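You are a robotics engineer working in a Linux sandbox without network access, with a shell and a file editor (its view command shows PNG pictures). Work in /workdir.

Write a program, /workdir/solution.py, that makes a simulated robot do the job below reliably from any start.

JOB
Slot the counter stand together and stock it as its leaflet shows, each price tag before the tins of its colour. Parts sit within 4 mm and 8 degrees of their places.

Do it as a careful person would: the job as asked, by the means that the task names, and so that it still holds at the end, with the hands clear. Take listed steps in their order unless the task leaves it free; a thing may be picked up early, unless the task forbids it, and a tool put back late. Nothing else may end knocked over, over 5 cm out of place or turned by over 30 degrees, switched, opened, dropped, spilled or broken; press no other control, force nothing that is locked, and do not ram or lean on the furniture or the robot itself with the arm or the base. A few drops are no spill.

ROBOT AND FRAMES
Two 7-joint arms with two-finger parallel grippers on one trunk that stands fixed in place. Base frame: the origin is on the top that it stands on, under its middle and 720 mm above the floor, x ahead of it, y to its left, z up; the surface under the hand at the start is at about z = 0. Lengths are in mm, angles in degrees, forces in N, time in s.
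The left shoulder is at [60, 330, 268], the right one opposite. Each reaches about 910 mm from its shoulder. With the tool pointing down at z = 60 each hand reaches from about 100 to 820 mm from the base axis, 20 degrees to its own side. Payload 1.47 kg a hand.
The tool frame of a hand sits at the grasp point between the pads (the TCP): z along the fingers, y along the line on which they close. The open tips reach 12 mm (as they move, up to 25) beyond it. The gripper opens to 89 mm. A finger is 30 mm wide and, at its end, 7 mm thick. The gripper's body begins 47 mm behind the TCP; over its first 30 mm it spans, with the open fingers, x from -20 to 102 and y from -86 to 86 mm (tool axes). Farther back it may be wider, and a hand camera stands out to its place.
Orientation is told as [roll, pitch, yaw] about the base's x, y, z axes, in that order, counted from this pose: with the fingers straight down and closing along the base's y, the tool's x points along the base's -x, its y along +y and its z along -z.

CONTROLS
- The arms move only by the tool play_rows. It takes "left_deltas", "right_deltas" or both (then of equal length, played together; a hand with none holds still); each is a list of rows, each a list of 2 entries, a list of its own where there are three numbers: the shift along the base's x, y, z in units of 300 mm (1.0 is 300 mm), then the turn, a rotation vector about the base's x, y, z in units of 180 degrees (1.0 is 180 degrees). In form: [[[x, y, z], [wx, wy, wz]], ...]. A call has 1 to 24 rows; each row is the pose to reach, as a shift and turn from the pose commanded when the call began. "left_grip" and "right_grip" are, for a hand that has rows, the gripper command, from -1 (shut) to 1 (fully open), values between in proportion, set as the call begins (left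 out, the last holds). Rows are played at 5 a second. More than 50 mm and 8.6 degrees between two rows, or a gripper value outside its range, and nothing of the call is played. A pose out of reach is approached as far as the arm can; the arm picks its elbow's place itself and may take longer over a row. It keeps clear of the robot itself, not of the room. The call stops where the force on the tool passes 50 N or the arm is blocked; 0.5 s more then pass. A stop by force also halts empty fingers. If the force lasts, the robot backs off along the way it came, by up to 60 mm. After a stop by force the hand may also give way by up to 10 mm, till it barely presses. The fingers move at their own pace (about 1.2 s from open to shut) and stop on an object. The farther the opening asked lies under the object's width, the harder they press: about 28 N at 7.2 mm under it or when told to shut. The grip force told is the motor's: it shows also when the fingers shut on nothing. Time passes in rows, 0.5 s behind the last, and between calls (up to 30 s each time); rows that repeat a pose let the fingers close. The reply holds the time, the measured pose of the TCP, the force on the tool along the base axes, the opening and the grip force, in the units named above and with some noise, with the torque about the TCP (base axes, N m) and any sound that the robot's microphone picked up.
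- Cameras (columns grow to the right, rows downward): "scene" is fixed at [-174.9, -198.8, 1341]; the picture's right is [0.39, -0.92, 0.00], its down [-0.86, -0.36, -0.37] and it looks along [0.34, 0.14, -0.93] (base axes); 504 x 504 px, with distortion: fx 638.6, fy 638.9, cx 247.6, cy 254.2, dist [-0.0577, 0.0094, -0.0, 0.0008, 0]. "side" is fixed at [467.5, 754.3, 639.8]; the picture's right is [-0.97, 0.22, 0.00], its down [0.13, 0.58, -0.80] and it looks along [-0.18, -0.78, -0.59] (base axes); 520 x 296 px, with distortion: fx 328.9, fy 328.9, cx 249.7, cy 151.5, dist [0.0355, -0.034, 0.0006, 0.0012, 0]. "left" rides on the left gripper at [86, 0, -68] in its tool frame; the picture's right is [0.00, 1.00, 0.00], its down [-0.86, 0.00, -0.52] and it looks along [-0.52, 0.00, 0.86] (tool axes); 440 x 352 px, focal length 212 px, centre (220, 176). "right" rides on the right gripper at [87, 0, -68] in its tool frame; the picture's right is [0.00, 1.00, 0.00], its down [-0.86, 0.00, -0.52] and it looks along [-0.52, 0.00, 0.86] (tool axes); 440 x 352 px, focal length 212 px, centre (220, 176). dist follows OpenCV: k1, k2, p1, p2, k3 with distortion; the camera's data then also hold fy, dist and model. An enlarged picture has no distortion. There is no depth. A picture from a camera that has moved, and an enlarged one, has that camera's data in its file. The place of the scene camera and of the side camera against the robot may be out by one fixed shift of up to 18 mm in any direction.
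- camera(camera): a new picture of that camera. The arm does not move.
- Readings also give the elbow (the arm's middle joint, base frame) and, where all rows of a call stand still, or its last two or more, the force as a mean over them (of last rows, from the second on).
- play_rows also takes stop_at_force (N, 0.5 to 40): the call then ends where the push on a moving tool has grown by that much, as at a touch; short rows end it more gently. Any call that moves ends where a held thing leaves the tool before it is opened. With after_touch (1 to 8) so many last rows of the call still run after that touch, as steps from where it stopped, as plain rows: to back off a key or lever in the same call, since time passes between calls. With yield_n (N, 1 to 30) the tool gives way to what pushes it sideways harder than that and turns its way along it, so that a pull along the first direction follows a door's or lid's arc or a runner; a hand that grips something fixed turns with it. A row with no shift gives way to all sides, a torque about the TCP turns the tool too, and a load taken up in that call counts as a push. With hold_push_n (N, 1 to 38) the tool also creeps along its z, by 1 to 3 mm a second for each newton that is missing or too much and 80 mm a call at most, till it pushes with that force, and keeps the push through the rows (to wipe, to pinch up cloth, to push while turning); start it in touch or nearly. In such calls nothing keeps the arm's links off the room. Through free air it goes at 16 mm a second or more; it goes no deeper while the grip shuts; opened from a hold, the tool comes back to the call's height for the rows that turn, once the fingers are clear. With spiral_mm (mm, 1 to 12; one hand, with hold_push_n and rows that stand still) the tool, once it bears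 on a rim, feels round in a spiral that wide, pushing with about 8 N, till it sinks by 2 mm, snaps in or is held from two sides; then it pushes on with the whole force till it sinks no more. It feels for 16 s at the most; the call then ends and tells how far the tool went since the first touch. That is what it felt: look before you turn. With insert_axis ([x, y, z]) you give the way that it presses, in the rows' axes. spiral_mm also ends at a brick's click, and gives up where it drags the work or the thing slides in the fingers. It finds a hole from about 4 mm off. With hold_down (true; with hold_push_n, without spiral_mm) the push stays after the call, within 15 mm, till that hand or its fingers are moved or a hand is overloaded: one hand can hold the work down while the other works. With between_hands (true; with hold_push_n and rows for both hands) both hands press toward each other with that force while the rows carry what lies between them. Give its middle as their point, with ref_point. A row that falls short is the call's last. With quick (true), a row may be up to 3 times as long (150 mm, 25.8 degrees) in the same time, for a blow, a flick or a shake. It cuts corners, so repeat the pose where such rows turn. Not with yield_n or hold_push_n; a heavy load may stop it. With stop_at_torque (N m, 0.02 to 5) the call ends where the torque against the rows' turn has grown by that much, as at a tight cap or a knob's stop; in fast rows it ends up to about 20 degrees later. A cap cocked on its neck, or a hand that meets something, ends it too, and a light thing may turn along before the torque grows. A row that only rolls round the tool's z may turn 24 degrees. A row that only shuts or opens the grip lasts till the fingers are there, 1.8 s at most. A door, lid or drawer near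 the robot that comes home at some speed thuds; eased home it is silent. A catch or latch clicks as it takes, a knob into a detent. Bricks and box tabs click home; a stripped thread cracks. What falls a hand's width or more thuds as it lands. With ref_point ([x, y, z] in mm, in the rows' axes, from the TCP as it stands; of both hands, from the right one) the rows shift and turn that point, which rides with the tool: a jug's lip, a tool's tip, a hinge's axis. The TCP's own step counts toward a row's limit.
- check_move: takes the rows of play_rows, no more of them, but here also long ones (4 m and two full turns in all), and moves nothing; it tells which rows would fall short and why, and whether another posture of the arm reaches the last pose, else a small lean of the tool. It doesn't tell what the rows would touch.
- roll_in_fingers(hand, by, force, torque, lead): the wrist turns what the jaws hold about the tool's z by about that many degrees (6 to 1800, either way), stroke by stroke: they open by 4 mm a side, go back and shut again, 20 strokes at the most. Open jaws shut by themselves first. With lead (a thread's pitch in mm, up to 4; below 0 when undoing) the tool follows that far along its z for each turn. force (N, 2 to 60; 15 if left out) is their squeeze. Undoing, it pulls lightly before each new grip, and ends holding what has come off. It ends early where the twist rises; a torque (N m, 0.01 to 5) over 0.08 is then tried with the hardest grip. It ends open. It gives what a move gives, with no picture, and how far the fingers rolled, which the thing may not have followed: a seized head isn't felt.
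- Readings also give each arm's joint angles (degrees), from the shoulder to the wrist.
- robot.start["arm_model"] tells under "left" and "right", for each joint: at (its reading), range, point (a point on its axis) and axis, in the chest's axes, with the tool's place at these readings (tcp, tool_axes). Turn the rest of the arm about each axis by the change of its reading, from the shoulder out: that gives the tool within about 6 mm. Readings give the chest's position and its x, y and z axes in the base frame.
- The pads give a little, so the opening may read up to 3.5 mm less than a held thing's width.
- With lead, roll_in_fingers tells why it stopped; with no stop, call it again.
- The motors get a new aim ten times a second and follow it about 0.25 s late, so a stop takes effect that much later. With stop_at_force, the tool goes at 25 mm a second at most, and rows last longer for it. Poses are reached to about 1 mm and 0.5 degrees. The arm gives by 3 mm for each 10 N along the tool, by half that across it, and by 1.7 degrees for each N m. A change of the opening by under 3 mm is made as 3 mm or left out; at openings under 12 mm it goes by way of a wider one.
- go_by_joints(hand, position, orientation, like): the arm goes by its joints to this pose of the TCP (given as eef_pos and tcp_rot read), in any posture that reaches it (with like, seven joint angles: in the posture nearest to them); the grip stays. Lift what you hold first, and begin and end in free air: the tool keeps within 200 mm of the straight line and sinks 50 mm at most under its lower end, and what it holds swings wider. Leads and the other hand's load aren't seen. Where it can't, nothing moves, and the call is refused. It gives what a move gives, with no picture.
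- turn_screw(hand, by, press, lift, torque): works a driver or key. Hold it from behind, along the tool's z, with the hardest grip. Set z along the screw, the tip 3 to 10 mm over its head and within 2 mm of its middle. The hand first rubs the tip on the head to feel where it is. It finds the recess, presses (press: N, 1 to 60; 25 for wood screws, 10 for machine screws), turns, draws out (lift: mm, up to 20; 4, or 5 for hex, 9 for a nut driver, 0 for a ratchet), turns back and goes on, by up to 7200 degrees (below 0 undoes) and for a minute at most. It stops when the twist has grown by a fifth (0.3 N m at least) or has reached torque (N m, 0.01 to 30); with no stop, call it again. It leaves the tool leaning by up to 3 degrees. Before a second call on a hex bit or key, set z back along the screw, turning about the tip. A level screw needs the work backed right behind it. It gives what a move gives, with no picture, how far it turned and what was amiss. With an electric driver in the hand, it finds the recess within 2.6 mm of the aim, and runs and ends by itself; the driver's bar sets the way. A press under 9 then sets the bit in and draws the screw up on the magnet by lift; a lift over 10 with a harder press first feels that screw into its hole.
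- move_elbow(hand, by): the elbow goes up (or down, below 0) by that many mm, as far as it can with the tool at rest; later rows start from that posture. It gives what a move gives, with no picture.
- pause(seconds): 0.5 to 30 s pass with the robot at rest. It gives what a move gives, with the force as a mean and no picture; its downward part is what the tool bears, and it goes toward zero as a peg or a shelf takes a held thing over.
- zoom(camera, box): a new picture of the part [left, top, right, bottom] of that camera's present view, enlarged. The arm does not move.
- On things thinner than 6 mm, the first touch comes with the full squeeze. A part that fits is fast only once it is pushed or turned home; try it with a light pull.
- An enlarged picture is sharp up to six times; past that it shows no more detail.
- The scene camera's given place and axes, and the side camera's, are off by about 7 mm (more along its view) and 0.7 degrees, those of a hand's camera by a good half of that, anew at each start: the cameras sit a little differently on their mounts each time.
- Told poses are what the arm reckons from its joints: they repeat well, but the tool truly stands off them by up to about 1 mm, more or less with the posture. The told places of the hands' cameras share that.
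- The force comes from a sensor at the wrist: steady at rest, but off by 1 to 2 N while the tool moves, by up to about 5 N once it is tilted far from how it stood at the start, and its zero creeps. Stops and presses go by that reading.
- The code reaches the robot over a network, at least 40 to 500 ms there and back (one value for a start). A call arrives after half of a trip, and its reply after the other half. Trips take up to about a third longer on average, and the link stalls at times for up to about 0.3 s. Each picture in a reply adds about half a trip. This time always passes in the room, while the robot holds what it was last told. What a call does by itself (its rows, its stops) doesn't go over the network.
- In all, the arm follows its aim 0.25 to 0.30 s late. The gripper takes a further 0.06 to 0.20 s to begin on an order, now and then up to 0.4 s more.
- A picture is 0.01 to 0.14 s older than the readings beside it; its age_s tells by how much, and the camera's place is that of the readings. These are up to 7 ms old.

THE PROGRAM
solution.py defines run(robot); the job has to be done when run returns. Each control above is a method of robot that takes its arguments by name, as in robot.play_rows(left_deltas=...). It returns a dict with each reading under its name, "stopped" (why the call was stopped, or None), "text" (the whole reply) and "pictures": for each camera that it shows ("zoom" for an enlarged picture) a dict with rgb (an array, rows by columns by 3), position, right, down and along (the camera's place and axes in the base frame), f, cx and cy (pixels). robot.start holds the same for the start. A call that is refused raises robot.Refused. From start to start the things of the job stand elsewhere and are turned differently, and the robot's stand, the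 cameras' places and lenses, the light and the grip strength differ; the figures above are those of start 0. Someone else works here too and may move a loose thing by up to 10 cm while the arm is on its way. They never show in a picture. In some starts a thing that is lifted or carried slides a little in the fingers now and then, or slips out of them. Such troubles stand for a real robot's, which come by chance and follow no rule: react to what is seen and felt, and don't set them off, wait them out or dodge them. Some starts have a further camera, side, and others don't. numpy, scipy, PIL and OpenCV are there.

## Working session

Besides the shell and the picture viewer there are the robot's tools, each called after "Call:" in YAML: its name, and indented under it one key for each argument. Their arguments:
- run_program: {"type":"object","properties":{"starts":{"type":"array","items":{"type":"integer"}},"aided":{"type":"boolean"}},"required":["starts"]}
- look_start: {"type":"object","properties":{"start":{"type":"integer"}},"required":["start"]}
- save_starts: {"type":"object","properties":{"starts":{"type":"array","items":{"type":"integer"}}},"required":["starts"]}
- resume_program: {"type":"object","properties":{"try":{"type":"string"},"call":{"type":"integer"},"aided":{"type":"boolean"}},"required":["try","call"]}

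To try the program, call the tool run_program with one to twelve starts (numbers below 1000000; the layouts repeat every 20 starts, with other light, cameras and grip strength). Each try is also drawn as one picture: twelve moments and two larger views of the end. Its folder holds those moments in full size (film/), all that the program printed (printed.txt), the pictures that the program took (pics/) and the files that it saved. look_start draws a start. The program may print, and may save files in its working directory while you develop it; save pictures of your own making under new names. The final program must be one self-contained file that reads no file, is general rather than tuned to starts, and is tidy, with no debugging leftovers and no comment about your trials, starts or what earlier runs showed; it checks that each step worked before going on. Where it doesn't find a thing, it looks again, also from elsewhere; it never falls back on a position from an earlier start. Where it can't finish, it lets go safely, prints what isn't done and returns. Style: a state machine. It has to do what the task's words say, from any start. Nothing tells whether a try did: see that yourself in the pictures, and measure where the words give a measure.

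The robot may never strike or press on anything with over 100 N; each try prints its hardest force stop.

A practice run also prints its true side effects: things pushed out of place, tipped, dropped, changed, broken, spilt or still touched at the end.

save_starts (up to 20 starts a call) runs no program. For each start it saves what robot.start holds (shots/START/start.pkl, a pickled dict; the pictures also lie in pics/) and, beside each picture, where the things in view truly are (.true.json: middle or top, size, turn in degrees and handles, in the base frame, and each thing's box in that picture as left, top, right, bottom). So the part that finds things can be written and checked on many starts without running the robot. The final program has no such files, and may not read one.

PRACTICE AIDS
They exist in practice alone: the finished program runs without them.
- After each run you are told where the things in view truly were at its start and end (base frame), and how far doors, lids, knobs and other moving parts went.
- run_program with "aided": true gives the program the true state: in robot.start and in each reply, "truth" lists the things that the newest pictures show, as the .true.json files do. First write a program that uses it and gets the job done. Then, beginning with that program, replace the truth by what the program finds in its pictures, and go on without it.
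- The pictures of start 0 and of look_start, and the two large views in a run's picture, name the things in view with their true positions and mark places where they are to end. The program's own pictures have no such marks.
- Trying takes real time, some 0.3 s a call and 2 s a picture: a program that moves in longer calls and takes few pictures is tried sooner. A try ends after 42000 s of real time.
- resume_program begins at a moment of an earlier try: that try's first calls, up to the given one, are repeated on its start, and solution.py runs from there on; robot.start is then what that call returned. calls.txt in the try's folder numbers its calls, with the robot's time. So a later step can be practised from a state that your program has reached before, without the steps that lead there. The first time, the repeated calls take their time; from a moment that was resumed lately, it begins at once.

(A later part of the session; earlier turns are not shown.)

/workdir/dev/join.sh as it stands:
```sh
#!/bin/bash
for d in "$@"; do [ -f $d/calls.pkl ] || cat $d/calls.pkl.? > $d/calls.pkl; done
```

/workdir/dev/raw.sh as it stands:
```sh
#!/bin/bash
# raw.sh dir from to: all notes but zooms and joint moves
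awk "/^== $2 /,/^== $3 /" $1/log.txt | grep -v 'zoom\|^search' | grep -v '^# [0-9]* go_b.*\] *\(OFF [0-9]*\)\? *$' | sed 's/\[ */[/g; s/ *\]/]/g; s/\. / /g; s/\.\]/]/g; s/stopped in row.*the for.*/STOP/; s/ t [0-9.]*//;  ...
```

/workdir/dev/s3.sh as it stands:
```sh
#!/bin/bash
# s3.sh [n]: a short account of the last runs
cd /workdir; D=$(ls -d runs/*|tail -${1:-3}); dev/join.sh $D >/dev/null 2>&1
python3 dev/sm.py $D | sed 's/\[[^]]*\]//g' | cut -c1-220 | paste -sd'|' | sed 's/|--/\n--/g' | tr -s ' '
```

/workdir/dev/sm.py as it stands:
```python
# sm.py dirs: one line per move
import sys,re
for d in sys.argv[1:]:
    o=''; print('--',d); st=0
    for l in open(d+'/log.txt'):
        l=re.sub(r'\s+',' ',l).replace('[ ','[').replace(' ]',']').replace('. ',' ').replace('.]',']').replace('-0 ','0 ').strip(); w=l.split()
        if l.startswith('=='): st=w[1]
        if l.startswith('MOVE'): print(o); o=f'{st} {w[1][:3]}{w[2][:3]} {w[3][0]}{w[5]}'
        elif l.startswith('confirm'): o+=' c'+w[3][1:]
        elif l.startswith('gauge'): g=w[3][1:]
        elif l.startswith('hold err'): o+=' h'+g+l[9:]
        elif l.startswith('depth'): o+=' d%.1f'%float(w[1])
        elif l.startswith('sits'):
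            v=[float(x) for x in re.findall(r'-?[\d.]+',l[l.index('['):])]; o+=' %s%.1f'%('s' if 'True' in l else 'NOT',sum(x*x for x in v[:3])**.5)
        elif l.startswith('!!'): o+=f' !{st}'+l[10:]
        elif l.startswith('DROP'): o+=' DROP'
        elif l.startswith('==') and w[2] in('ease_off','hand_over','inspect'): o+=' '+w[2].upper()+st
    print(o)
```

Call:
run_program:
  starts: [132,106,108]

```text
start 132: the program ran to its end; ended at 1586 s after 870 calls; force stops 0; side effects: none; picture: runs/051_start132/film.png
truly, at the start (base frame, mm): stand foot middle [334.0, -34.0, 27.0], turned -1.0 degrees; sloping side board middle [316.0, 281.0, 65.0], turned -95.0 degrees; sloping side board middle [360.0, 277.0, 65.0], turned -95.0 degrees; low front board middle [228.0, 289.0, 28.0], turned -95.0 degrees; middle board middle [272.0, 285.0, 32.0], turned -95.0 degrees; header board middle [404.0, 273.0, 86.0], turned -95.0 degrees; strawberry price tag middle [202.0, -337.0, 26.0], turned -93.0 degrees; strawberry wafer tin middle [273.0, -265.0, 52.0], turned -93.0 degrees; strawberry wafer tin middle [343.0, -345.0, 52.0], turned -93.0 degrees; pandan price tag middle [210.0, -185.0, 26.0], turned -93.0 degrees; pandan wafer tin middle [255.0, -339.0, 52.0], turned 164.0 degrees; pandan wafer tin middle [352.0, -194.0, 52.0], turned -93.0 degrees; vanilla price tag middle [206.0, -261.0, 26.0], turned -93.0 degrees; vanilla wafer tin middle [277.0, -189.0, 52.0], turned -93.0 degrees; vanilla wafer tin middle [348.0, -269.0, 52.0], turned -93.0 degrees; strawberry wafer multipack middle [501.0, -406.0, 257.0], turned 87.0 degrees
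truly, at the end (base frame, mm): stand foot middle [333.0, -33.0, 27.0], turned -1.0 degrees; sloping side board middle [230.0, -31.0, 69.0], turned 89.0 degrees; sloping side board middle [440.0, -35.0, 69.0], turned 89.0 degrees; low front board middle [332.0, -99.0, 48.0], turned -1.0 degrees; middle board middle [334.0, -33.0, 74.0], turned -1.0 degrees; header board middle [337.0, 33.0, 138.0], turned -1.0 degrees; strawberry price tag middle [270.0, -98.0, 60.0], turned 179.0 degrees; strawberry wafer tin middle [272.0, -65.0, 60.0], turned -4.0 degrees; strawberry wafer tin middle [273.0, 0.0, 93.0], turned -5.0 degrees; pandan price tag middle [333.0, -99.0, 60.0], turned -1.0 degrees; pandan wafer tin middle [333.0, -66.0, 60.0], turned -143.0 degrees; pandan wafer tin middle [335.0, 1.0, 93.0], turned -5.0 degrees; vanilla price tag middle [394.0, -100.0, 60.0], turned -1.0 degrees; vanilla wafer tin middle [398.0, -2.0, 93.0], turned -4.0 degrees; vanilla wafer tin middle [395.0, -68.0, 60.0], turned -5.0 degrees; strawberry wafer multipack middle [501.0, -406.0, 257.0], turned 87.0 degrees
truly, parts that move: cardboard liner flap turns from 0 (shut) to 93 (open) degrees: 93 at the start, 93 to 93 on the way, 93 at the end
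Setback: the vanilla tin is not seen in the fingers.
The stand is built and stocked.

start 106: the program ran to its end; ended at 545 s after 262 calls; force stops 0; side effects: none; picture: runs/051_start106/film.png
truly, at the start (base frame, mm): stand foot middle [267.0, -4.0, 27.0], turned -15.0 degrees; sloping side board middle [315.0, 290.0, 65.0], turned -90.0 degrees; sloping side board middle [359.0, 290.0, 65.0], turned -90.0 degrees; low front board middle [227.0, 290.0, 28.0], turned -90.0 degrees; middle board middle [271.0, 290.0, 32.0], turned -90.0 degrees; header board middle [403.0, 290.0, 86.0], turned -90.0 degrees; strawberry price tag middle [214.0, -339.0, 26.0], turned -90.0 degrees; strawberry wafer tin middle [281.0, -264.0, 52.0], turned -90.0 degrees; strawberry wafer tin middle [356.0, -340.0, 52.0], turned -90.0 degrees; pandan price tag middle [214.0, -187.0, 26.0], turned -90.0 degrees; pandan wafer tin middle [281.0, -340.0, 52.0], turned -90.0 degrees; pandan wafer tin middle [356.0, -188.0, 52.0], turned -90.0 degrees; vanilla price tag middle [214.0, -263.0, 26.0], turned -90.0 degrees; vanilla wafer tin middle [281.0, -188.0, 52.0], turned -90.0 degrees; vanilla wafer tin middle [356.0, -264.0, 52.0], turned -90.0 degrees; strawberry wafer multipack middle [501.0, -406.0, 257.0], turned 87.0 degrees
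truly, at the end (base frame, mm): stand foot middle [267.0, -4.0, 27.0], turned -15.0 degrees; sloping side board middle [166.0, 23.0, 69.0], turned 75.0 degrees; sloping side board middle [359.0, 290.0, 65.0], turned -90.0 degrees; low front board middle [227.0, 290.0, 28.0], turned -90.0 degrees; middle board middle [271.0, 290.0, 32.0], turned -90.0 degrees; header board middle [315.0, 285.0, 86.0], turned -90.0 degrees; strawberry price tag middle [214.0, -339.0, 26.0], turned -90.0 degrees; strawberry wafer tin middle [281.0, -264.0, 52.0], turned -90.0 degrees; strawberry wafer tin middle [356.0, -340.0, 52.0], turned -90.0 degrees; pandan price tag middle [214.0, -187.0, 26.0], turned -90.0 degrees; pandan wafer tin middle [281.0, -340.0, 52.0], turned -90.0 degrees; pandan wafer tin middle [356.0, -188.0, 52.0], turned -90.0 degrees; vanilla price tag middle [214.0, -263.0, 26.0], turned -90.0 degrees; vanilla wafer tin middle [281.0, -188.0, 52.0], turned -90.0 degrees; vanilla wafer tin middle [356.0, -264.0, 52.0], turned -90.0 degrees; strawberry wafer multipack middle [501.0, -406.0, 257.0], turned 87.0 degrees
Setback: the header board did not come to rest.
Setback: the header board did not come to rest.
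Setback: the header board did not come to rest.
Setback: the header board did not come to rest.
Setback: the header board did not come to rest.
Setback: the header board did not come to rest.
Setback: the header board did not come to rest.
Setback: the header board did not come to rest.
Setback: the header board did not come to rest.
Setback: the header board did not come to rest.
Setback: the header board did not come to rest.
Setback: the header board did not come to rest.
Not done: side board, header board, middle board, front board, strawberry tag, pandan tag, vanilla tag, strawberry tin, pandan tin, vanilla tin, strawberry tin, pandan tin, vanilla tin

start 108: the program ran to its end; ended at 2345 s after 1349 calls; force stops 2, the hardest at 52 N; side effects: none; picture: runs/051_start108/film.png
truly, at the start (base frame, mm): stand foot middle [306.0, -96.0, 27.0], turned -98.0 degrees; sloping side board middle [315.0, 190.0, 65.0], turned -90.0 degrees; sloping side board middle [359.0, 190.0, 65.0], turned -90.0 degrees; low front board middle [227.0, 190.0, 28.0], turned -90.0 degrees; middle board middle [271.0, 190.0, 32.0], turned -90.0 degrees; header board middle [403.0, 190.0, 86.0], turned -90.0 degrees; strawberry price tag middle [203.0, -442.0, 24.0], turned 114.0 degrees; strawberry wafer tin middle [287.0, -380.0, 52.0], turned -90.0 degrees; strawberry wafer tin middle [362.0, -456.0, 52.0], turned -90.0 degrees; pandan price tag middle [211.0, -256.0, 19.0], turned -6.0 degrees; pandan wafer tin middle [287.0, -456.0, 52.0], turned -90.0 degrees; pandan wafer tin middle [362.0, -304.0, 52.0], turned -90.0 degrees; vanilla price tag middle [220.0, -380.0, 26.0], turned -90.0 degrees; vanilla wafer tin middle [287.0, -304.0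, 52.0], turned -90.0 degrees; vanilla wafer tin middle [362.0, -380.0, 52.0], turned -90.0 degrees; counter stand leaflet middle [565.0, 73.0, 133.0], turned -92.0 degrees
truly, at the end (base frame, mm): stand foot middle [308.0, -99.0, 27.0], turned -97.0 degrees; sloping side board middle [322.0, 4.0, 69.0], turned -7.0 degrees; sloping side board middle [294.0, -204.0, 69.0], turned -8.0 degrees; low front board middle [243.0, -91.0, 48.0], turned 82.0 degrees; middle board middle [308.0, -100.0, 76.0], turned -97.0 degrees; header board middle [374.0, -109.0, 138.0], turned -97.0 degrees; strawberry price tag middle [251.0, -28.0, 60.0], turned -98.0 degrees; strawberry wafer tin middle [349.0, -41.0, 93.0], turned -98.0 degrees; strawberry wafer tin middle [284.0, -32.0, 60.0], turned -98.0 degrees; pandan price tag middle [243.0, -89.0, 60.0], turned 83.0 degrees; pandan wafer tin middle [341.0, -102.0, 93.0], turned -114.0 degrees; pandan wafer tin middle [276.0, -94.0, 60.0], turned -115.0 degrees; vanilla price tag middle [235.0, -153.0, 60.0], turned -98.0 degrees; vanilla wafer tin middle [334.0, -164.0, 93.0], turned -97.0 degrees; vanilla wafer tin middle [268.0, -155.0, 60.0], turned -116.0 degrees; left full carton flap middle [234.0, -805.0, 402.0], turned to 243.0 degrees (shut 0.0, open 190.0)
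truly, parts that move: left full carton flap turns from 0 (shut) to 190 (open) degrees: 243 at the start, 243 to 243 on the way, 243 at the end
Setback: the header board did not go home.
Setback: the left hand met something.
Setback: the left hand met something.
The stand is built and stocked.
```

```bash
cd /workdir && dev/s3.sh
```

```text
-- runs/051_start106| c.60 c.62 c.57 c.66 c.63 c.50|3 sidboa l28 c.66 h.66 d-0.1 s0.6|12 heaboa l76 c.49 !16 the header board did not come to rest !19 the header board did not come to rest !22 the header board did not come to rest !25 the header board did not come to rest !28 the header board did not come
-- runs/051_start108| c.62 c.66 c.68 c.71 c.71 c.53|3 sidboa l28 c.72 h.70 d0.1 s0.2|12 heaboa l76 c.47 d-0.4 c.58|19 sidboa l51 c.65 h.77 d-0.1 s0.5|28 heaboa l25 c.59 h.47 EASE_OFF34 h.51 EASE_OFF37 h.49 EASE_OFF40 h.50 EASE_OFF43 h.53 EASE_OFF46 h.54 d-3.1 EASE_OFF50 !50 the header board did not go home NOT5.0 INSPECT54 NOT3.1 NOT3.5 NOT6.8 NOT2.8 NOT3.4 NOT6.4|55 sidboa l33|57 sidboa l34 c.62 h.41 d0.0 s0.3|65 sidboa r33 c.77 h.70 d0.1 s0.5|73 heaboa r25 c.57 h.59 d-0.5 s0.5|82 midboa l36 c.49 !84 the left hand met something INSPECT86 s2.3 s1.3 s1.3 c.74|87 midboa l33 c.62 h.65 d-0.2 s0.7|96 froboa l46 c.70 !98 the left hand met something INSPECT100 s2.2 s1.8 s1.8 s1.3|101 froboa r26|103 froboa r26 c.77 h.74 d0.6 s1.2 c.78|112 strtag r99 c.83 d-0.0 c.79 c.81|119 strtag r38 c.77 h.72 d0.3 s0.3 c.75|128 pantag r63 c.78 h.60 d0.7 s0.8|137 strtin r48 c.74 d0.2 c.74|144 vantag l90 c.73 h.71 d0.3 s1.6|153 strtin r65 c.72 h.38 d-1.6 s1.0|162 pantin r80 c.76 h.53 d-0.6 s1.4|171 vantin l79 c.58 h.63 d-0.1 s0.4|180 strtin r68 c.79 h.68 d0.3 s0.6|189 pantin l80 c.68 h.60 d-0.1 s0.1|198 vantin r88 c.73 h.68 d0.1 s0.6 INSPECT208 s2.5 s1.7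 s1.8 s2.8 s1.5 s0.2 s0.8 s1.9 s0.8 s0.7 s0.5 s0.4 s0.1 s0.3
-- runs/051_start132| c.65 c.63 c.64 c.68 c.69 c.50|3 sidboa l28 c.70 h.70 d-0.4 s0.3|12 heaboa l76 c.50 d-0.3 c.44|19 sidboa l48 c.70 h.74 d0.6 s0.6|28 heaboa l25 c.48 h.61 d16.2 EASE_OFF35 h.62 EASE_OFF38 h.64 d0.7 s0.8|44 midboa r36 c.59 h.67 d-0.4 s0.6|53 froboa r60 c.72 h.70 d0.5 s0.5|62 strtag r76 c.82 h.69 d0.2 s0.6|71 vantin r38 c.60 d-0.2 c.61|78 pantag l29 c.81 h.70 d0.4 s0.9|87 vantag r65 c.70 h.64 d0.8 s0.9|96 strtin l66 c.70 h.56 d0.2 s1.2|105 pantin r77 c.69 h.35 d0.9 s1.2|114 vantin r82 c.50 !118 the vanilla tin is not seen in the fingers h.34 d0.7 s1.3|126 strtin l56 c.77 h.68 d0.1 s0.5|135 pantin l85 c.76 h.61 d0.2 s0.4|144 vantin l90 c.76 h.59 d0.3 s0.7 INSPECT154 s1.3 s0.9 s1.4 s0.7 s0.6 s0.4 s0.9 s0.9 s1.1 s1.3 s1.4 s0.6 s0.4 s0.6
```

```bash
cd /workdir && dev/raw.sh runs/051_start106 12 23 | grep -v "^== .* \(carry\|release\)" | cut -c1-130; echo; dev/raw.sh runs/051_start108 28 54 | grep -v "^== .* \(carry\|release\|aim\|lower\|ease\)\|gauge" | sed 's/gap [0-9.]*//' | cut -c1-110
```

```text
== 12 choose 
MOVE header board left cost 76 [403.4 290 85.5 0.1 -0 -90.1] -> [403.6 398.1 85.5 0.1 -0 -90.1] grip [0 0 64.6 0 0 -180]
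== 13 reach header board
 follow board rack 0.70 [0 -0.7 0 0 0 -0.1] [98 84 17]
 confirm header board 0.49 [0.1 -0.8 -1.2 -0.3 0 -0] [94 48 24]
== 14 grasp header board
# 151 l [402.7 289.5 193.8] [0 0.2 89.8] F [0 -0.5 0.1] gap 12.80 
# 152 l [402.6 289.9 148.9] [0 0.2 89.8] F [-0.1 -0.3 -0.2] gap 12.80 
# 153 l [402.3 290 148.6] [0 0 89.9] F [-0.1 -0.4 0] gap 4.80 
== 15 shift header board
# 154 l [402.9 290 171.6] [0 0 89.8] F [-0.1 -0.5 -1.3] gap 4.80 
# 155 l [402.8 398.2 172.1] [0 0.1 89.9] F [-0.1 -1 0] gap 4.80 
== 16 set_down header board
# 156 l [403.5 398 172.1] [0 0 89.9] F [-0.3 -0.7 0.3] gap 4.80 STOP
!! SETBACK the header board did not come to rest
== 17 recover header board
# 157 l [402.8 397.7 212] [0 0 89.8] F [-0.1 -0.7 -1.4] gap 4.80 
== 19 set_down header board
# 159 l [402.6 397.6 172.1] [-0.1 0 89.9] F [-0.1 -0.8 0.3] gap 4.80 STOP
!! SETBACK the header board did not come to rest
== 20 recover header board
# 160 l [402.1 398.3 211.8] [0 0 89.8] F [-0.1 -0.6 -1.2] gap 4.80 
== 22 set_down header board
# 162 l [402.9 398.2 172.1] [-0.1 0 89.9] F [0.2 -0.6 0.4] gap 4.80 STOP
!! SETBACK the header board did not come to rest
== 23 recover header board

== 28 choose 
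MOVE header board left cost 25 [399.8 295.1 85 -2.2 0.3 -89.7] -> header board grip [0 0 64.6 0 0 0]
== 29 reach header board
 follow board rack 0.66 [-1.2 0.3 0 0 0 0] [86 77 38]
 confirm header board 0.59 [-1.3 -3.6 -1.1 -2.4 -0.3 -0.1] [91 80 25]
== 30 grasp header board
# 211 l [405.4 296.4 193.7] [-4.8 0 -89.8] F [0.6 0.2 0.1]  
# 212 l [401.8 296.3 147.9] [-4.8 0 -89.8] F [0.4 0 -0.2]  
# 213 l [402 296.5 148.4] [-4.2 0 -89.8] F [0.4 0.5 -0.2]  
# 214 l [402 295.9 178.5] [-4.5 0 -89.8] F [0.6 -0.1 -4.6]  
# 215 l [401.4 296.6 203.7] [-4.5 0 -89.8] F [0.4 -0.2 -4.9]  
# 220 l [370.5 -105.8 274.3] [-0.1 0 -97.8] F [0.3 0 -1.1]  
hold err [-15.9 0.9 2.2 0.4 17.1 -0.2]
# 239 l [371 -106 302.9] [-0.1 0 -97.8] F [0 0.1 -0.8]  
# 240 l [374.9 -103 267.7] [-0.4 -17.2 -97.7] F [0.5 0.3 -0.8]  
# 241 l [374.6 -103 237.9] [-0.9 -16.8 -97.5] F [-0.6 -0.5 -0.4]  STOP
# 242 l [374.4 -103 245.4] [-0.8 -16.8 -97.6] F [-0.8 0.2 -2.9]  
hold err [-14.6 0.5 2.4 -0 17.5 -0.5]
# 247 l [375 -101 245.5] [-0.3 -17.9 -97.2] F [-2.3 0.6 -2.8]  
# 248 l [375.7 -101.8 240.5] [0 -18.4 -97.1] F [-1.5 -0.4 1]  STOP
# 249 l [375.7 -100.4 247.3] [0 -17.9 -97] F [-1 0.9 -1.5]  
hold err [-14.4 0.5 2.5 -0 17.5 -0.4]
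# 254 l [374.8 -100.9 247.7] [0.1 -17.7 -97.3] F [-1.3 0.6 -0.5]  
# 255 l [375.3 -102.6 237.8] [0.1 -17.1 -97.5] F [-2.5 -1.8 8.3]  
# 256 l [373.5 -102.9 237.3] [0.6 -17.4 -97.5] F [-1.4 -0.9 13.1]  
# 257 l [372.8 -105.5 235.1] [1 -18.2 -97.6] F [-2.8 -2.8 22.5]  
# 258 l [372.4 -105.2 235.1] [0.9 -18.3 -97.6] F [-1.2 -5.4 12.4]  
hold err [-17.3 0.4 4.4 0 20.1 -0.4]
# 263 l [374 -102.2 235.6] [0 -19.6 -97.4] F [-2 -10 12.7]  
# 264 l [374.6 -101.4 235.7] [-0.1 -20 -97.3] F [-2.7 -7.6 16.7]  
# 265 l [373.9 -101.3 235.1] [0.4 -20.5 -97.3] F [-0.9 -8.2 22]  
# 266 l [374.1 -102.6 231.6] [0.5 -21.4 -97.3] F [-2.1 -5.7 31.2]  
# 267 l [373.2 -102.5 231.7] [0.6 -21.3 -97.3] F [-1.1 -10 20.7]  
hold err [-16.2 0.8 7 0.5 23.1 -0.1]
# 272 l [375.9 -101.5 230.3] [-0.3 -22.8 -97.3] F [-3 -12.8 29.3]  
# 273 l [376 -101.4 230.1] [-0.3 -22.7 -97.3] F [-4.3 -11.9 33.4]  
# 274 l [375 -100.9 228.8] [0.2 -22 -97.5] F [-2.7 -12.1 37.8]  
# 275 l [374.9 -99.8 224.4] [-0.2 -19.9 -97.2] F [-1.3 1.2 0.9]  STOP
# 276 l [374.5 -100.8 231.5] [-0.2 -19.9 -97.3] F [-1.2 0.3 -3.3]  
hold err [-10.3 0.5 12.2 -0 21.7 -0.4]
# 281 l [375.3 -96.7 231.6] [-0.1 -21.7 -97.2] F [-1.9 0.6 -3.2]  
# 282 l [375.7 -97.8 224.8] [-0.1 -22.2 -97.1] F [-1.8 -1.1 3.6]  
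# 283 l [374.5 -96.3 222.7] [0.5 -22.7 -97.1] F [0.2 2 7.5]  
# 284 l [376.1 -95.1 221] [0.5 -23.2 -97.3] F [-2.3 9 20.3]  
== 49 press header board
# 285 l [375.2 -97.2 186.6] [0.5 -20.4 -97.5] F [-1.6 0.4 13.5]  
depth -3.14
!! SETBACK the header board did not go home
== 51 recover header board
# 286 l [375.2 -96.9 186.5] [0.5 -20.2 -97.5] F [0.3 0.6 0.1]  
# 287 l [373.3 -95.9 223.5] [0.2 -22.3 -97.3] F [-0.1 0.8 -0.3]  
== 53 check header board
sits header board False [-4 -1.9 2.4 -1.3 -2 0.3]
# 300 l [372.7 -96.5 283.6] [0.2 -22.3 -97.3] F [0.1 0.3 -0.1]  
== 54 inspect 
```

```bash
cd /workdir && wc -l src/*.py && cat src/90_job.py
```

```text
   225 src/10_geometry.py
   175 src/20_models.py
   141 src/30_kinematics.py
   378 src/40_vision.py
   297 src/50_arm.py
   124 src/60_cell.py
    55 src/65_seats.py
   200 src/70_grips.py
   487 src/80_layout.py
   150 src/85_planner.py
   407 src/90_job.py
  2639 total
# ----------------------------------------------------------- state machine

class State(Enum):
    """Each state is the name of its method in Job."""
    DRAW_IN = "draw_in"
    CALIBRATE = "calibrate"
    CHART = "chart"
    CHOOSE = "choose"
    REACH = "reach"
    GRASP = "grasp"
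    SHIFT = "shift"
    DRAG = "drag"
    CARRY = "carry"
    HAND_OVER = "hand_over"
    AIM = "aim"
    LOWER = "lower"
    PRESS = "press"
    EASE_OFF = "ease_off"
    SET_DOWN = "set_down"
    RELEASE = "release"
    CHECK = "check"
    INSPECT = "inspect"
    RECOVER = "recover"
    GIVE_UP = "give_up"
    DONE = None


class Job:
    """The state machine. Each state does one step, checks it, and returns the next state."""

    GOOD_FIT, TRUE_FIT = (3.2, 6.5), (2.4, 1.5)  # by how far a part may be shifted and turned in its seat
    MOST_TRIES, MOST_SETBACKS = 12, 40
    NUDGES = 1.5 * np.array([0 * X, 0 * X, X, -X, Y, -Y])  # added to the aim, after so many misses

    def __init__(self, robot):
        self.cell = Cell(robot)
        self.layout = self.planner = None
        self.seats, self.move = [], None
        self.spot = None  # the tool pose at which the hand is to work next
        self.resume, self.setbacks, self.misses = State.DRAW_IN, 0, 0

    def run(self, state=State.DRAW_IN):
        while state is not State.DONE:
            try:
                state = getattr(self, state.value)()
            except Setback as setback:
                print(f"Setback: {setback}.")
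                self.setbacks, self.cell.whim = self.setbacks + 1, min(self.cell.whim + 12, 48)
                state = State.RECOVER if self.setbacks < self.MOST_SETBACKS else State.GIVE_UP

    # getting to know the place

    def draw_in(self):
        for arm in self.cell.arms.values():
            arm.draw_in()
        self.resume = State.CALIBRATE
        return self.resume

    def calibrate(self):
        self.cell.forget()
        self.layout = Layout(self.cell)
        self.planner = Planner(self.cell, self.layout)
        self.layout.take_overview()
        self.layout.find_anywhere(self.layout.foot, np.arange(0, 360, 7.5))
        self.layout.calibrate()
        return State.CHART

    def chart(self):
        self.layout.find_surroundings()
        self.layout.find_boards()
        self.layout.find_goods()
        self.seats = seats_for(self.layout.flavours)
        self.resume, self.cell.whim, self.layout.overview = State.INSPECT, 0, []
        return State.CHOOSE

    # one part

    def choose(self):
        seat = next((seat for seat in self.seats if seat.part is None), None)
        if seat is None:
            return State.INSPECT
        seat.tries += 1
        if seat.tries > self.MOST_TRIES:
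            return State.GIVE_UP
        self.layout.update(seat.name)
        self.move, self.misses = self.planner.next_move(seat), 0
        return State.REACH

    def hover(self, pose, grip):
        """Bring the hand over the place where it holds the part in that pose."""
        arm, part, tool = self.move.arm, self.move.part, pose @ grip
        self.spot = tool
        height = clear_height(part.shape, pose, [body for body in self.cell.obstacles() if body is not part])
        arm.travel(*posture(arm.hand, moved(tool, np.outer((height, height / 2, 0), way_up(tool)))))

    def second_look(self, pose, towards):
        """A station of the other hand's camera, or else of the scene's, to see the part at about that pose."""
        arm = self.move.arm
        busy = posture(arm.hand, moved(pose @ self.move.grip, np.outer((0, 70, 140), Z)))
        try:
            return self.cell.look(edge_points(self.move.part), towards, [arm.other],
                                  np.vstack([arm.joints, busy[~np.isnan(busy[:, 0])]]))
        except Unseen:
            return self.cell.station("scene")

    def confirm(self):
        """Measure the loose part under the hand; False if it isn't there."""
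        cell, part = self.cell, self.move.part
        views = cell.shoot(cell.station(self.move.arm.hand), part.corners, 1)
        if share_in_sight(views, part, cell.known()) < 0.15:
            views += cell.shoot(self.second_look(part.pose, SLANTS), part.corners, 1)
        return self.layout.confirm(views, part, resting_play(part))

    def reach(self):
        move, planned = self.move, self.move.part.pose
        move.arm.set_gap(move.width + move.play)
        self.hover(planned, move.grip)
        if not self.layout.audit(self.cell.shoot(self.cell.station(move.arm.hand))):
            return State.CHOOSE
        if not self.confirm() or np.greater(apart(planned, move.part.pose), (6, 20)).any():
            return State.CHOOSE
        return State.DRAG if move.drags else State.GRASP

    def close_on(self, move, pose):
        """Bring the fingers round the part, which has that pose, and shut them."""
        arm, tool = move.arm, pose @ move.grip
        arm.glide(moved(tool, 45 * way_up(tool)), 15)
        arm.feel_to(tool, 4)
        arm.set_gap(0)
        if not -3.5 < arm.gap - move.width < 3:
            arm.set_gap(max(arm.gap, move.width) + move.play)
            raise Setback(f"the fingers missed the {move.part.name}")
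        arm.other.load = None
        arm.load, arm.hold = move.part, inv(move.grip)

    def let_go(self, move):
        arm = move.arm
        arm.load = None
        arm.set_gap(move.width + move.play)
        arm.glide(moved(arm.target, 45 * way_up(arm.target)), 8)

    def check_hold(self):
        arm = self.move.arm
        if arm.gap < max(self.move.width / 2, self.move.width - 6):
            self.layout.lose(arm.load)
            arm.load = self.spot = None
            raise Setback(f"the {self.move.part.name} slipped out of the fingers")

    def height(self):
        """How high the part is over its goal."""
        return self.move.part.place[2] - self.move.goal[2, 3]

    def offset(self):
        """How far the part is beside its goal."""
        return norm((self.move.part.pose - self.move.goal)[:2, 3])

    def engaged(self):
        """Whether the part is so far in its seat that pulling it out could take others along."""
        move = self.move
        return bool(move.seat and self.height() < 0.55 * move.seat.lead and self.offset() < 7
                    and apart(move.part.pose, move.goal)[1] < 12)

    def grasp(self):
        move, arm, source = self.move, self.move.arm, self.layout.squared(self.move.part)
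        self.close_on(move, source)
        if move.shifts:
            return State.SHIFT
        if self.engaged():
            return State.AIM
        tool = arm.target
        arm.feel_to(moved(tool, 30 * Z), force=15)
        arm.glide(moved(tool, clear_height(move.part.shape, source, self.cell.obstacles()) * Z), 15)
        return State.CARRY

    def shift(self):
        """Move a board along its row of the rack, just over the groove, at whose end its slots would catch."""
        move, arm = self.move, self.move.arm
        start = arm.target @ arm.hold
        step = start[:3, 0] * (start[:3, 0] @ (move.goal - start)[:3, 3])
        move.goal = moved(start, step)
        arm.feel_to(moved(arm.target, (RIB_TOP - RACK_TOP + 5) * Z), force=15)
        self.check_hold()
        arm.feel_to(moved(arm.target, step), force=4)
        return State.SET_DOWN

    def drag(self):
        """Press the fingertips on a fallen board and draw it along; then it has to be looked for anew."""
        move, arm, part = self.move, self.move.arm, self.move.part
        arm.feel_to(part.pose @ move.grip)
        if not arm.glide(moved(arm.target, -22 * Z), 2, stop_at_force=4):
            raise Setback(f"the fingers missed the {part.name}")
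        arm.glide(moved(arm.target, (move.goal - part.pose)[:3, 3] * [1, 1, 0]), 4, hold_push_n=6)
        arm.glide(moved(arm.target, 45 * Z), 10)
        part.pose, self.spot = move.goal, None
        self.layout.lose(part)
        return State.CHOOSE

    def carry(self):
        move = self.move
        self.check_hold()
        self.hover(move.goal, inv(move.arm.hold))
        self.check_hold()
        return State.HAND_OVER if move.then else State.AIM if move.seat else State.SET_DOWN

    def hand_over(self):
        """Hold the part out, measure it, and take it with the other hand."""
        cell, part, give, take = self.cell, self.move.part, self.move, self.move.then
        give.arm.glide(give.goal @ inv(give.arm.hold), 15)
        take.arm.set_gap(take.width + 2 * take.play)
        tool = part.pose @ take.grip
        start = posture(take.arm.hand, moved(tool, [PASSING_WAY * way_up(tool)]))[0]
        take.arm.follow(None if np.isnan(start[0]) else take.arm.route(start))
        views = [view for hand in HANDS for view in cell.shoot(cell.station(hand), part.corners, 1)]
        self.check_hold()
        scan(views, part, cell.known(), slid(give.arm.tool, give.arm.hold, 12), 1.5)
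        if climb(views, part, cell.known(), 3 * ANY_WAY) < self.layout.SURE:
            raise Setback(f"the {part.name} is not seen in the fingers")
        give.arm.hold = inv(give.arm.tool) @ part.pose
        self.close_on(take, part.pose)
        self.move, self.misses = take, 0
        self.let_go(give)
        give.arm.park()
        return State.CARRY

    def watch(self):
        """Views of the seat and the part, from the working hand and from the other one."""
        move, arm, cell = self.move, self.move.arm, self.cell
        corners = apply(move.goal, move.part.shape.corners)
        points = np.vstack([corners, corners + (move.seat.lead + 6) * Z, move.goal[:3, 3] + grid(*[(-40, 40)] * 3)])
        views, ways = cell.shoot(cell.station(arm.hand), points, 1), move.seat.watched_from(self.layout.foot)
        for towards in [ways] if share_in_sight(views, move.part, cell.known()) > 0.1 else [ways[:1], ways[-1:]]:
            views += cell.shoot(self.second_look(move.goal, towards), points, 1)
        return self.layout.anchored(views)

    def aim(self):
        """Come down to just over the seat, and measure how the part hangs against it."""
        move, arm, part, foot = self.move, self.move.arm, self.move.part, self.layout.foot
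        in_foot, before = inv(foot.pose) @ move.goal, foot.pose
        if self.height() > move.seat.lead + 8:
            self.layout.follow_foot(self.cell.shoot(self.cell.station(arm.hand)))
            move.goal = foot.pose @ in_foot
            if apart(before, foot.pose)[0] > 8:
                return State.CARRY
            if arm.glide(moved(move.goal @ inv(arm.hold), (move.seat.lead + 6) * Z), 5, stop_at_force=5):
                self.misses += 1
                arm.glide(moved(arm.tool, 8 * Z))
        self.check_hold()
        merit = self.layout.gauge(self.watch(), part, held_play(arm.hold),
                                  slid(arm.tool, arm.hold, 32 if self.misses else 16))
        move.goal = foot.pose @ in_foot
        self.check_hold()
        if merit < 0.8 * self.layout.SURE:
            raise Setback(f"the {part.name} is not seen in the fingers")
        arm.hold = inv(arm.tool) @ part.pose
        if hand_room((move.goal @ inv(arm.hold))[None], arm.gap, self.cell.obstacles())[0] < -1:
            raise Setback(f"the {part.name} has slid too far in the fingers")
        return State.LOWER

    def lower(self):
        """Lead the part into its seat with a light touch; if it hangs far beside that, it is raised first."""
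        move, arm = self.move, self.move.arm
        if self.offset() > 7:
            lowest = move.part.corners[:, 2].min() - apply(move.goal, move.part.shape.corners)[:, 2].min()
            arm.glide(moved(arm.target, max(move.seat.lead + 4 - lowest, 0) * Z), 5)
        for offset in move.seat.way_from(self.height()):
            offset = self.layout.foot.pose[:3, :3] @ (offset + self.NUDGES[self.misses % len(self.NUDGES)])
            if arm.glide(moved(move.goal @ inv(arm.hold), offset), 2, stop_at_force=min(8 + 2 * self.misses, 20)):
                return State.EASE_OFF
        return State.PRESS

    def press(self):
        """Press the part down until it bears, and tell by the depth whether it is home."""
        move, arm = self.move, self.move.arm
        weight = arm.force[2]
        for force in move.seat.pushes:
            stopped = arm.glide(moved(move.goal @ inv(arm.hold), -(5 + 0.45 * force) * Z), 2, stop_at_force=force)
            self.check_hold()
            if self.height() < 1.5:
                break
        if self.height() > (4 if move.part.shape is TIN else 2.5) or not (stopped or arm.force[2] > weight + 3):
            return State.EASE_OFF
        if arm.force[2] > weight + 2:
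            arm.glide(moved(arm.tool, 0.5 * Z))
        return State.RELEASE

    def ease_off(self):
        """Draw back a little from what is in the part's way, to measure again."""
        self.check_hold()
        self.misses += 1
        if self.misses >= len(self.NUDGES):
            raise Setback(f"the {self.move.part.name} did not go home")
        self.move.arm.glide(moved(self.move.arm.tool, 8 * Z))
        return State.AIM

    def set_down(self):
        """Let the part down in a spare place until it bears, which is early if it has slid in the fingers."""
        move, arm = self.move, self.move.arm
        tool, weight = move.goal @ inv(arm.hold), arm.force[2]
        bears = (arm.glide(moved(tool, 10 * Z), 4, stop_at_force=5)
                 or arm.glide(moved(tool, -8 * Z), 2, stop_at_force=4) or arm.force[2] > weight + 2)
        self.check_hold()
        if not bears or self.height() > (13 if move.part in self.layout.boards else 22):
            raise Setback(f"the {move.part.name} did not come to rest")
        return State.RELEASE

    def release(self):
        self.let_go(self.move)
        return State.CHECK

    def check(self):
        """See how the part has come to rest; where it did not go home, the stand may be to blame."""
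        move, arm, part = self.move, self.move.arm, self.move.part
        dropped = moved(part.pose, np.outer(np.arange(0, self.height() - 2, 1.5), -Z))
        if move.seat is None:
            part.pose = move.goal
            self.confirm()
        elif self.layout.gauge(self.watch(), part, resting_play(part), dropped) < self.layout.SURE:
            self.layout.lose(part)
        elif self.accept(part, move.seat):
            self.cell.whim = 0
        self.spot = None
        arm.rise()
        return State.INSPECT if self.misses > 2 else State.CHOOSE

    def sits(self, part, seat):
        """Whether the part is in the seat; the sides have to stand true until the header is on."""
        pose = inv(self.layout.foot.pose @ seat.pose) @ part.pose
        # Slots, rings and floors leave little play, so what seems to go against them is partly an error of sight.
        shift = norm(pose[:3, 3] * (1 if part.shape is TAG else 0.7, 0.7, 1 if pose[2, 3] > 0 else 0.5))
        turn = max(angle(pose[:3, 2], Z), 0 if part.shape is TIN else angle(np.abs(pose[:3, 0]), X))
        strict = part.shape is SIDE and len(self.layout.built()) <= 3
        return np.less((shift, turn), self.TRUE_FIT if strict else self.GOOD_FIT).all()

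    def accept(self, part, seat):
        """Count the part as built in if it sits, and else as loose."""
        seat.part = part if self.sits(part, seat) else None
        part.rest_on(seat.part and self.layout.foot)
        return seat.part is part

    # the end, and trouble

    def inspect(self):
        """Look over all that is in or by its seat, twice if in doubt; what doesn't sit is done again."""
        layout = self.layout
        doubts = [(part, seat) for seat in self.seats for part in self.cell.known()
                  if part.name == seat.name and apart(layout.foot.pose @ seat.pose, part.pose)[0] < 15]
        for last in (False, True):
            views = layout.look_at_stand(0.5 * last) if doubts or not last else []
            for part, seat in list(doubts):
                start = part.pose
                if layout.gauge(views, part, resting_play(part)) < layout.SURE:
                    part.pose = start
                    if last:
                        layout.lose(part)
                        seat.part = None
                elif self.accept(part, seat):
                    doubts.remove((part, seat))
        if not all(seat.part for seat in self.seats):
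            return State.CHOOSE
        for arm in self.cell.arms.values():
            arm.park()
        print("The stand is built and stocked.")
        return State.DONE

    def recover(self):
        """Get the hands clear; then go on with the part in hand, put it aside, or take stock."""
        move = self.move
        if move and move.arm.load:
            self.check_hold()
            if self.engaged():
                return State.RELEASE
        for arm in self.cell.arms.values():
            arm.rise()
        self.misses += 1
        if move and move.arm.load and self.misses < 3:
            return State.CARRY
        if self.spot is not None:
            move.arm.sore_spots.append(self.spot)
            self.spot = None
            if not move.arm.load and move.part.pose is not None:
                self.layout.lose(move.part)
        if not (move and move.arm.load):
            return self.resume
        self.move = self.planner.put_aside(move) or move
        return State.CARRY if self.misses < 12 else State.GIVE_UP

    def give_up(self):
        """Set down what is held, clear the hands and tell what is left to do."""
        if self.move and self.move.arm.load:
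            arm, aside = self.move.arm, not self.engaged() and self.planner.put_aside(self.move)
            with suppress(Setback):
                if aside:
                    self.hover(aside.goal, aside.grip)
            with suppress(Setback):
                arm.glide(moved(arm.tool, -arm.load.corners[:, 2].min() * Z), 3, stop_at_force=4)
                self.let_go(self.move)
        for arm in self.cell.arms.values():
            with suppress(Setback):
                arm.rise()
                arm.park()
        left = [seat.name for seat in self.seats if seat.part is None] if self.seats else ["the whole stand"]
        print("Not done:", ", ".join(left) or "the last look over the stand")
        return State.DONE


def run(robot):
    Job(robot).run()
```

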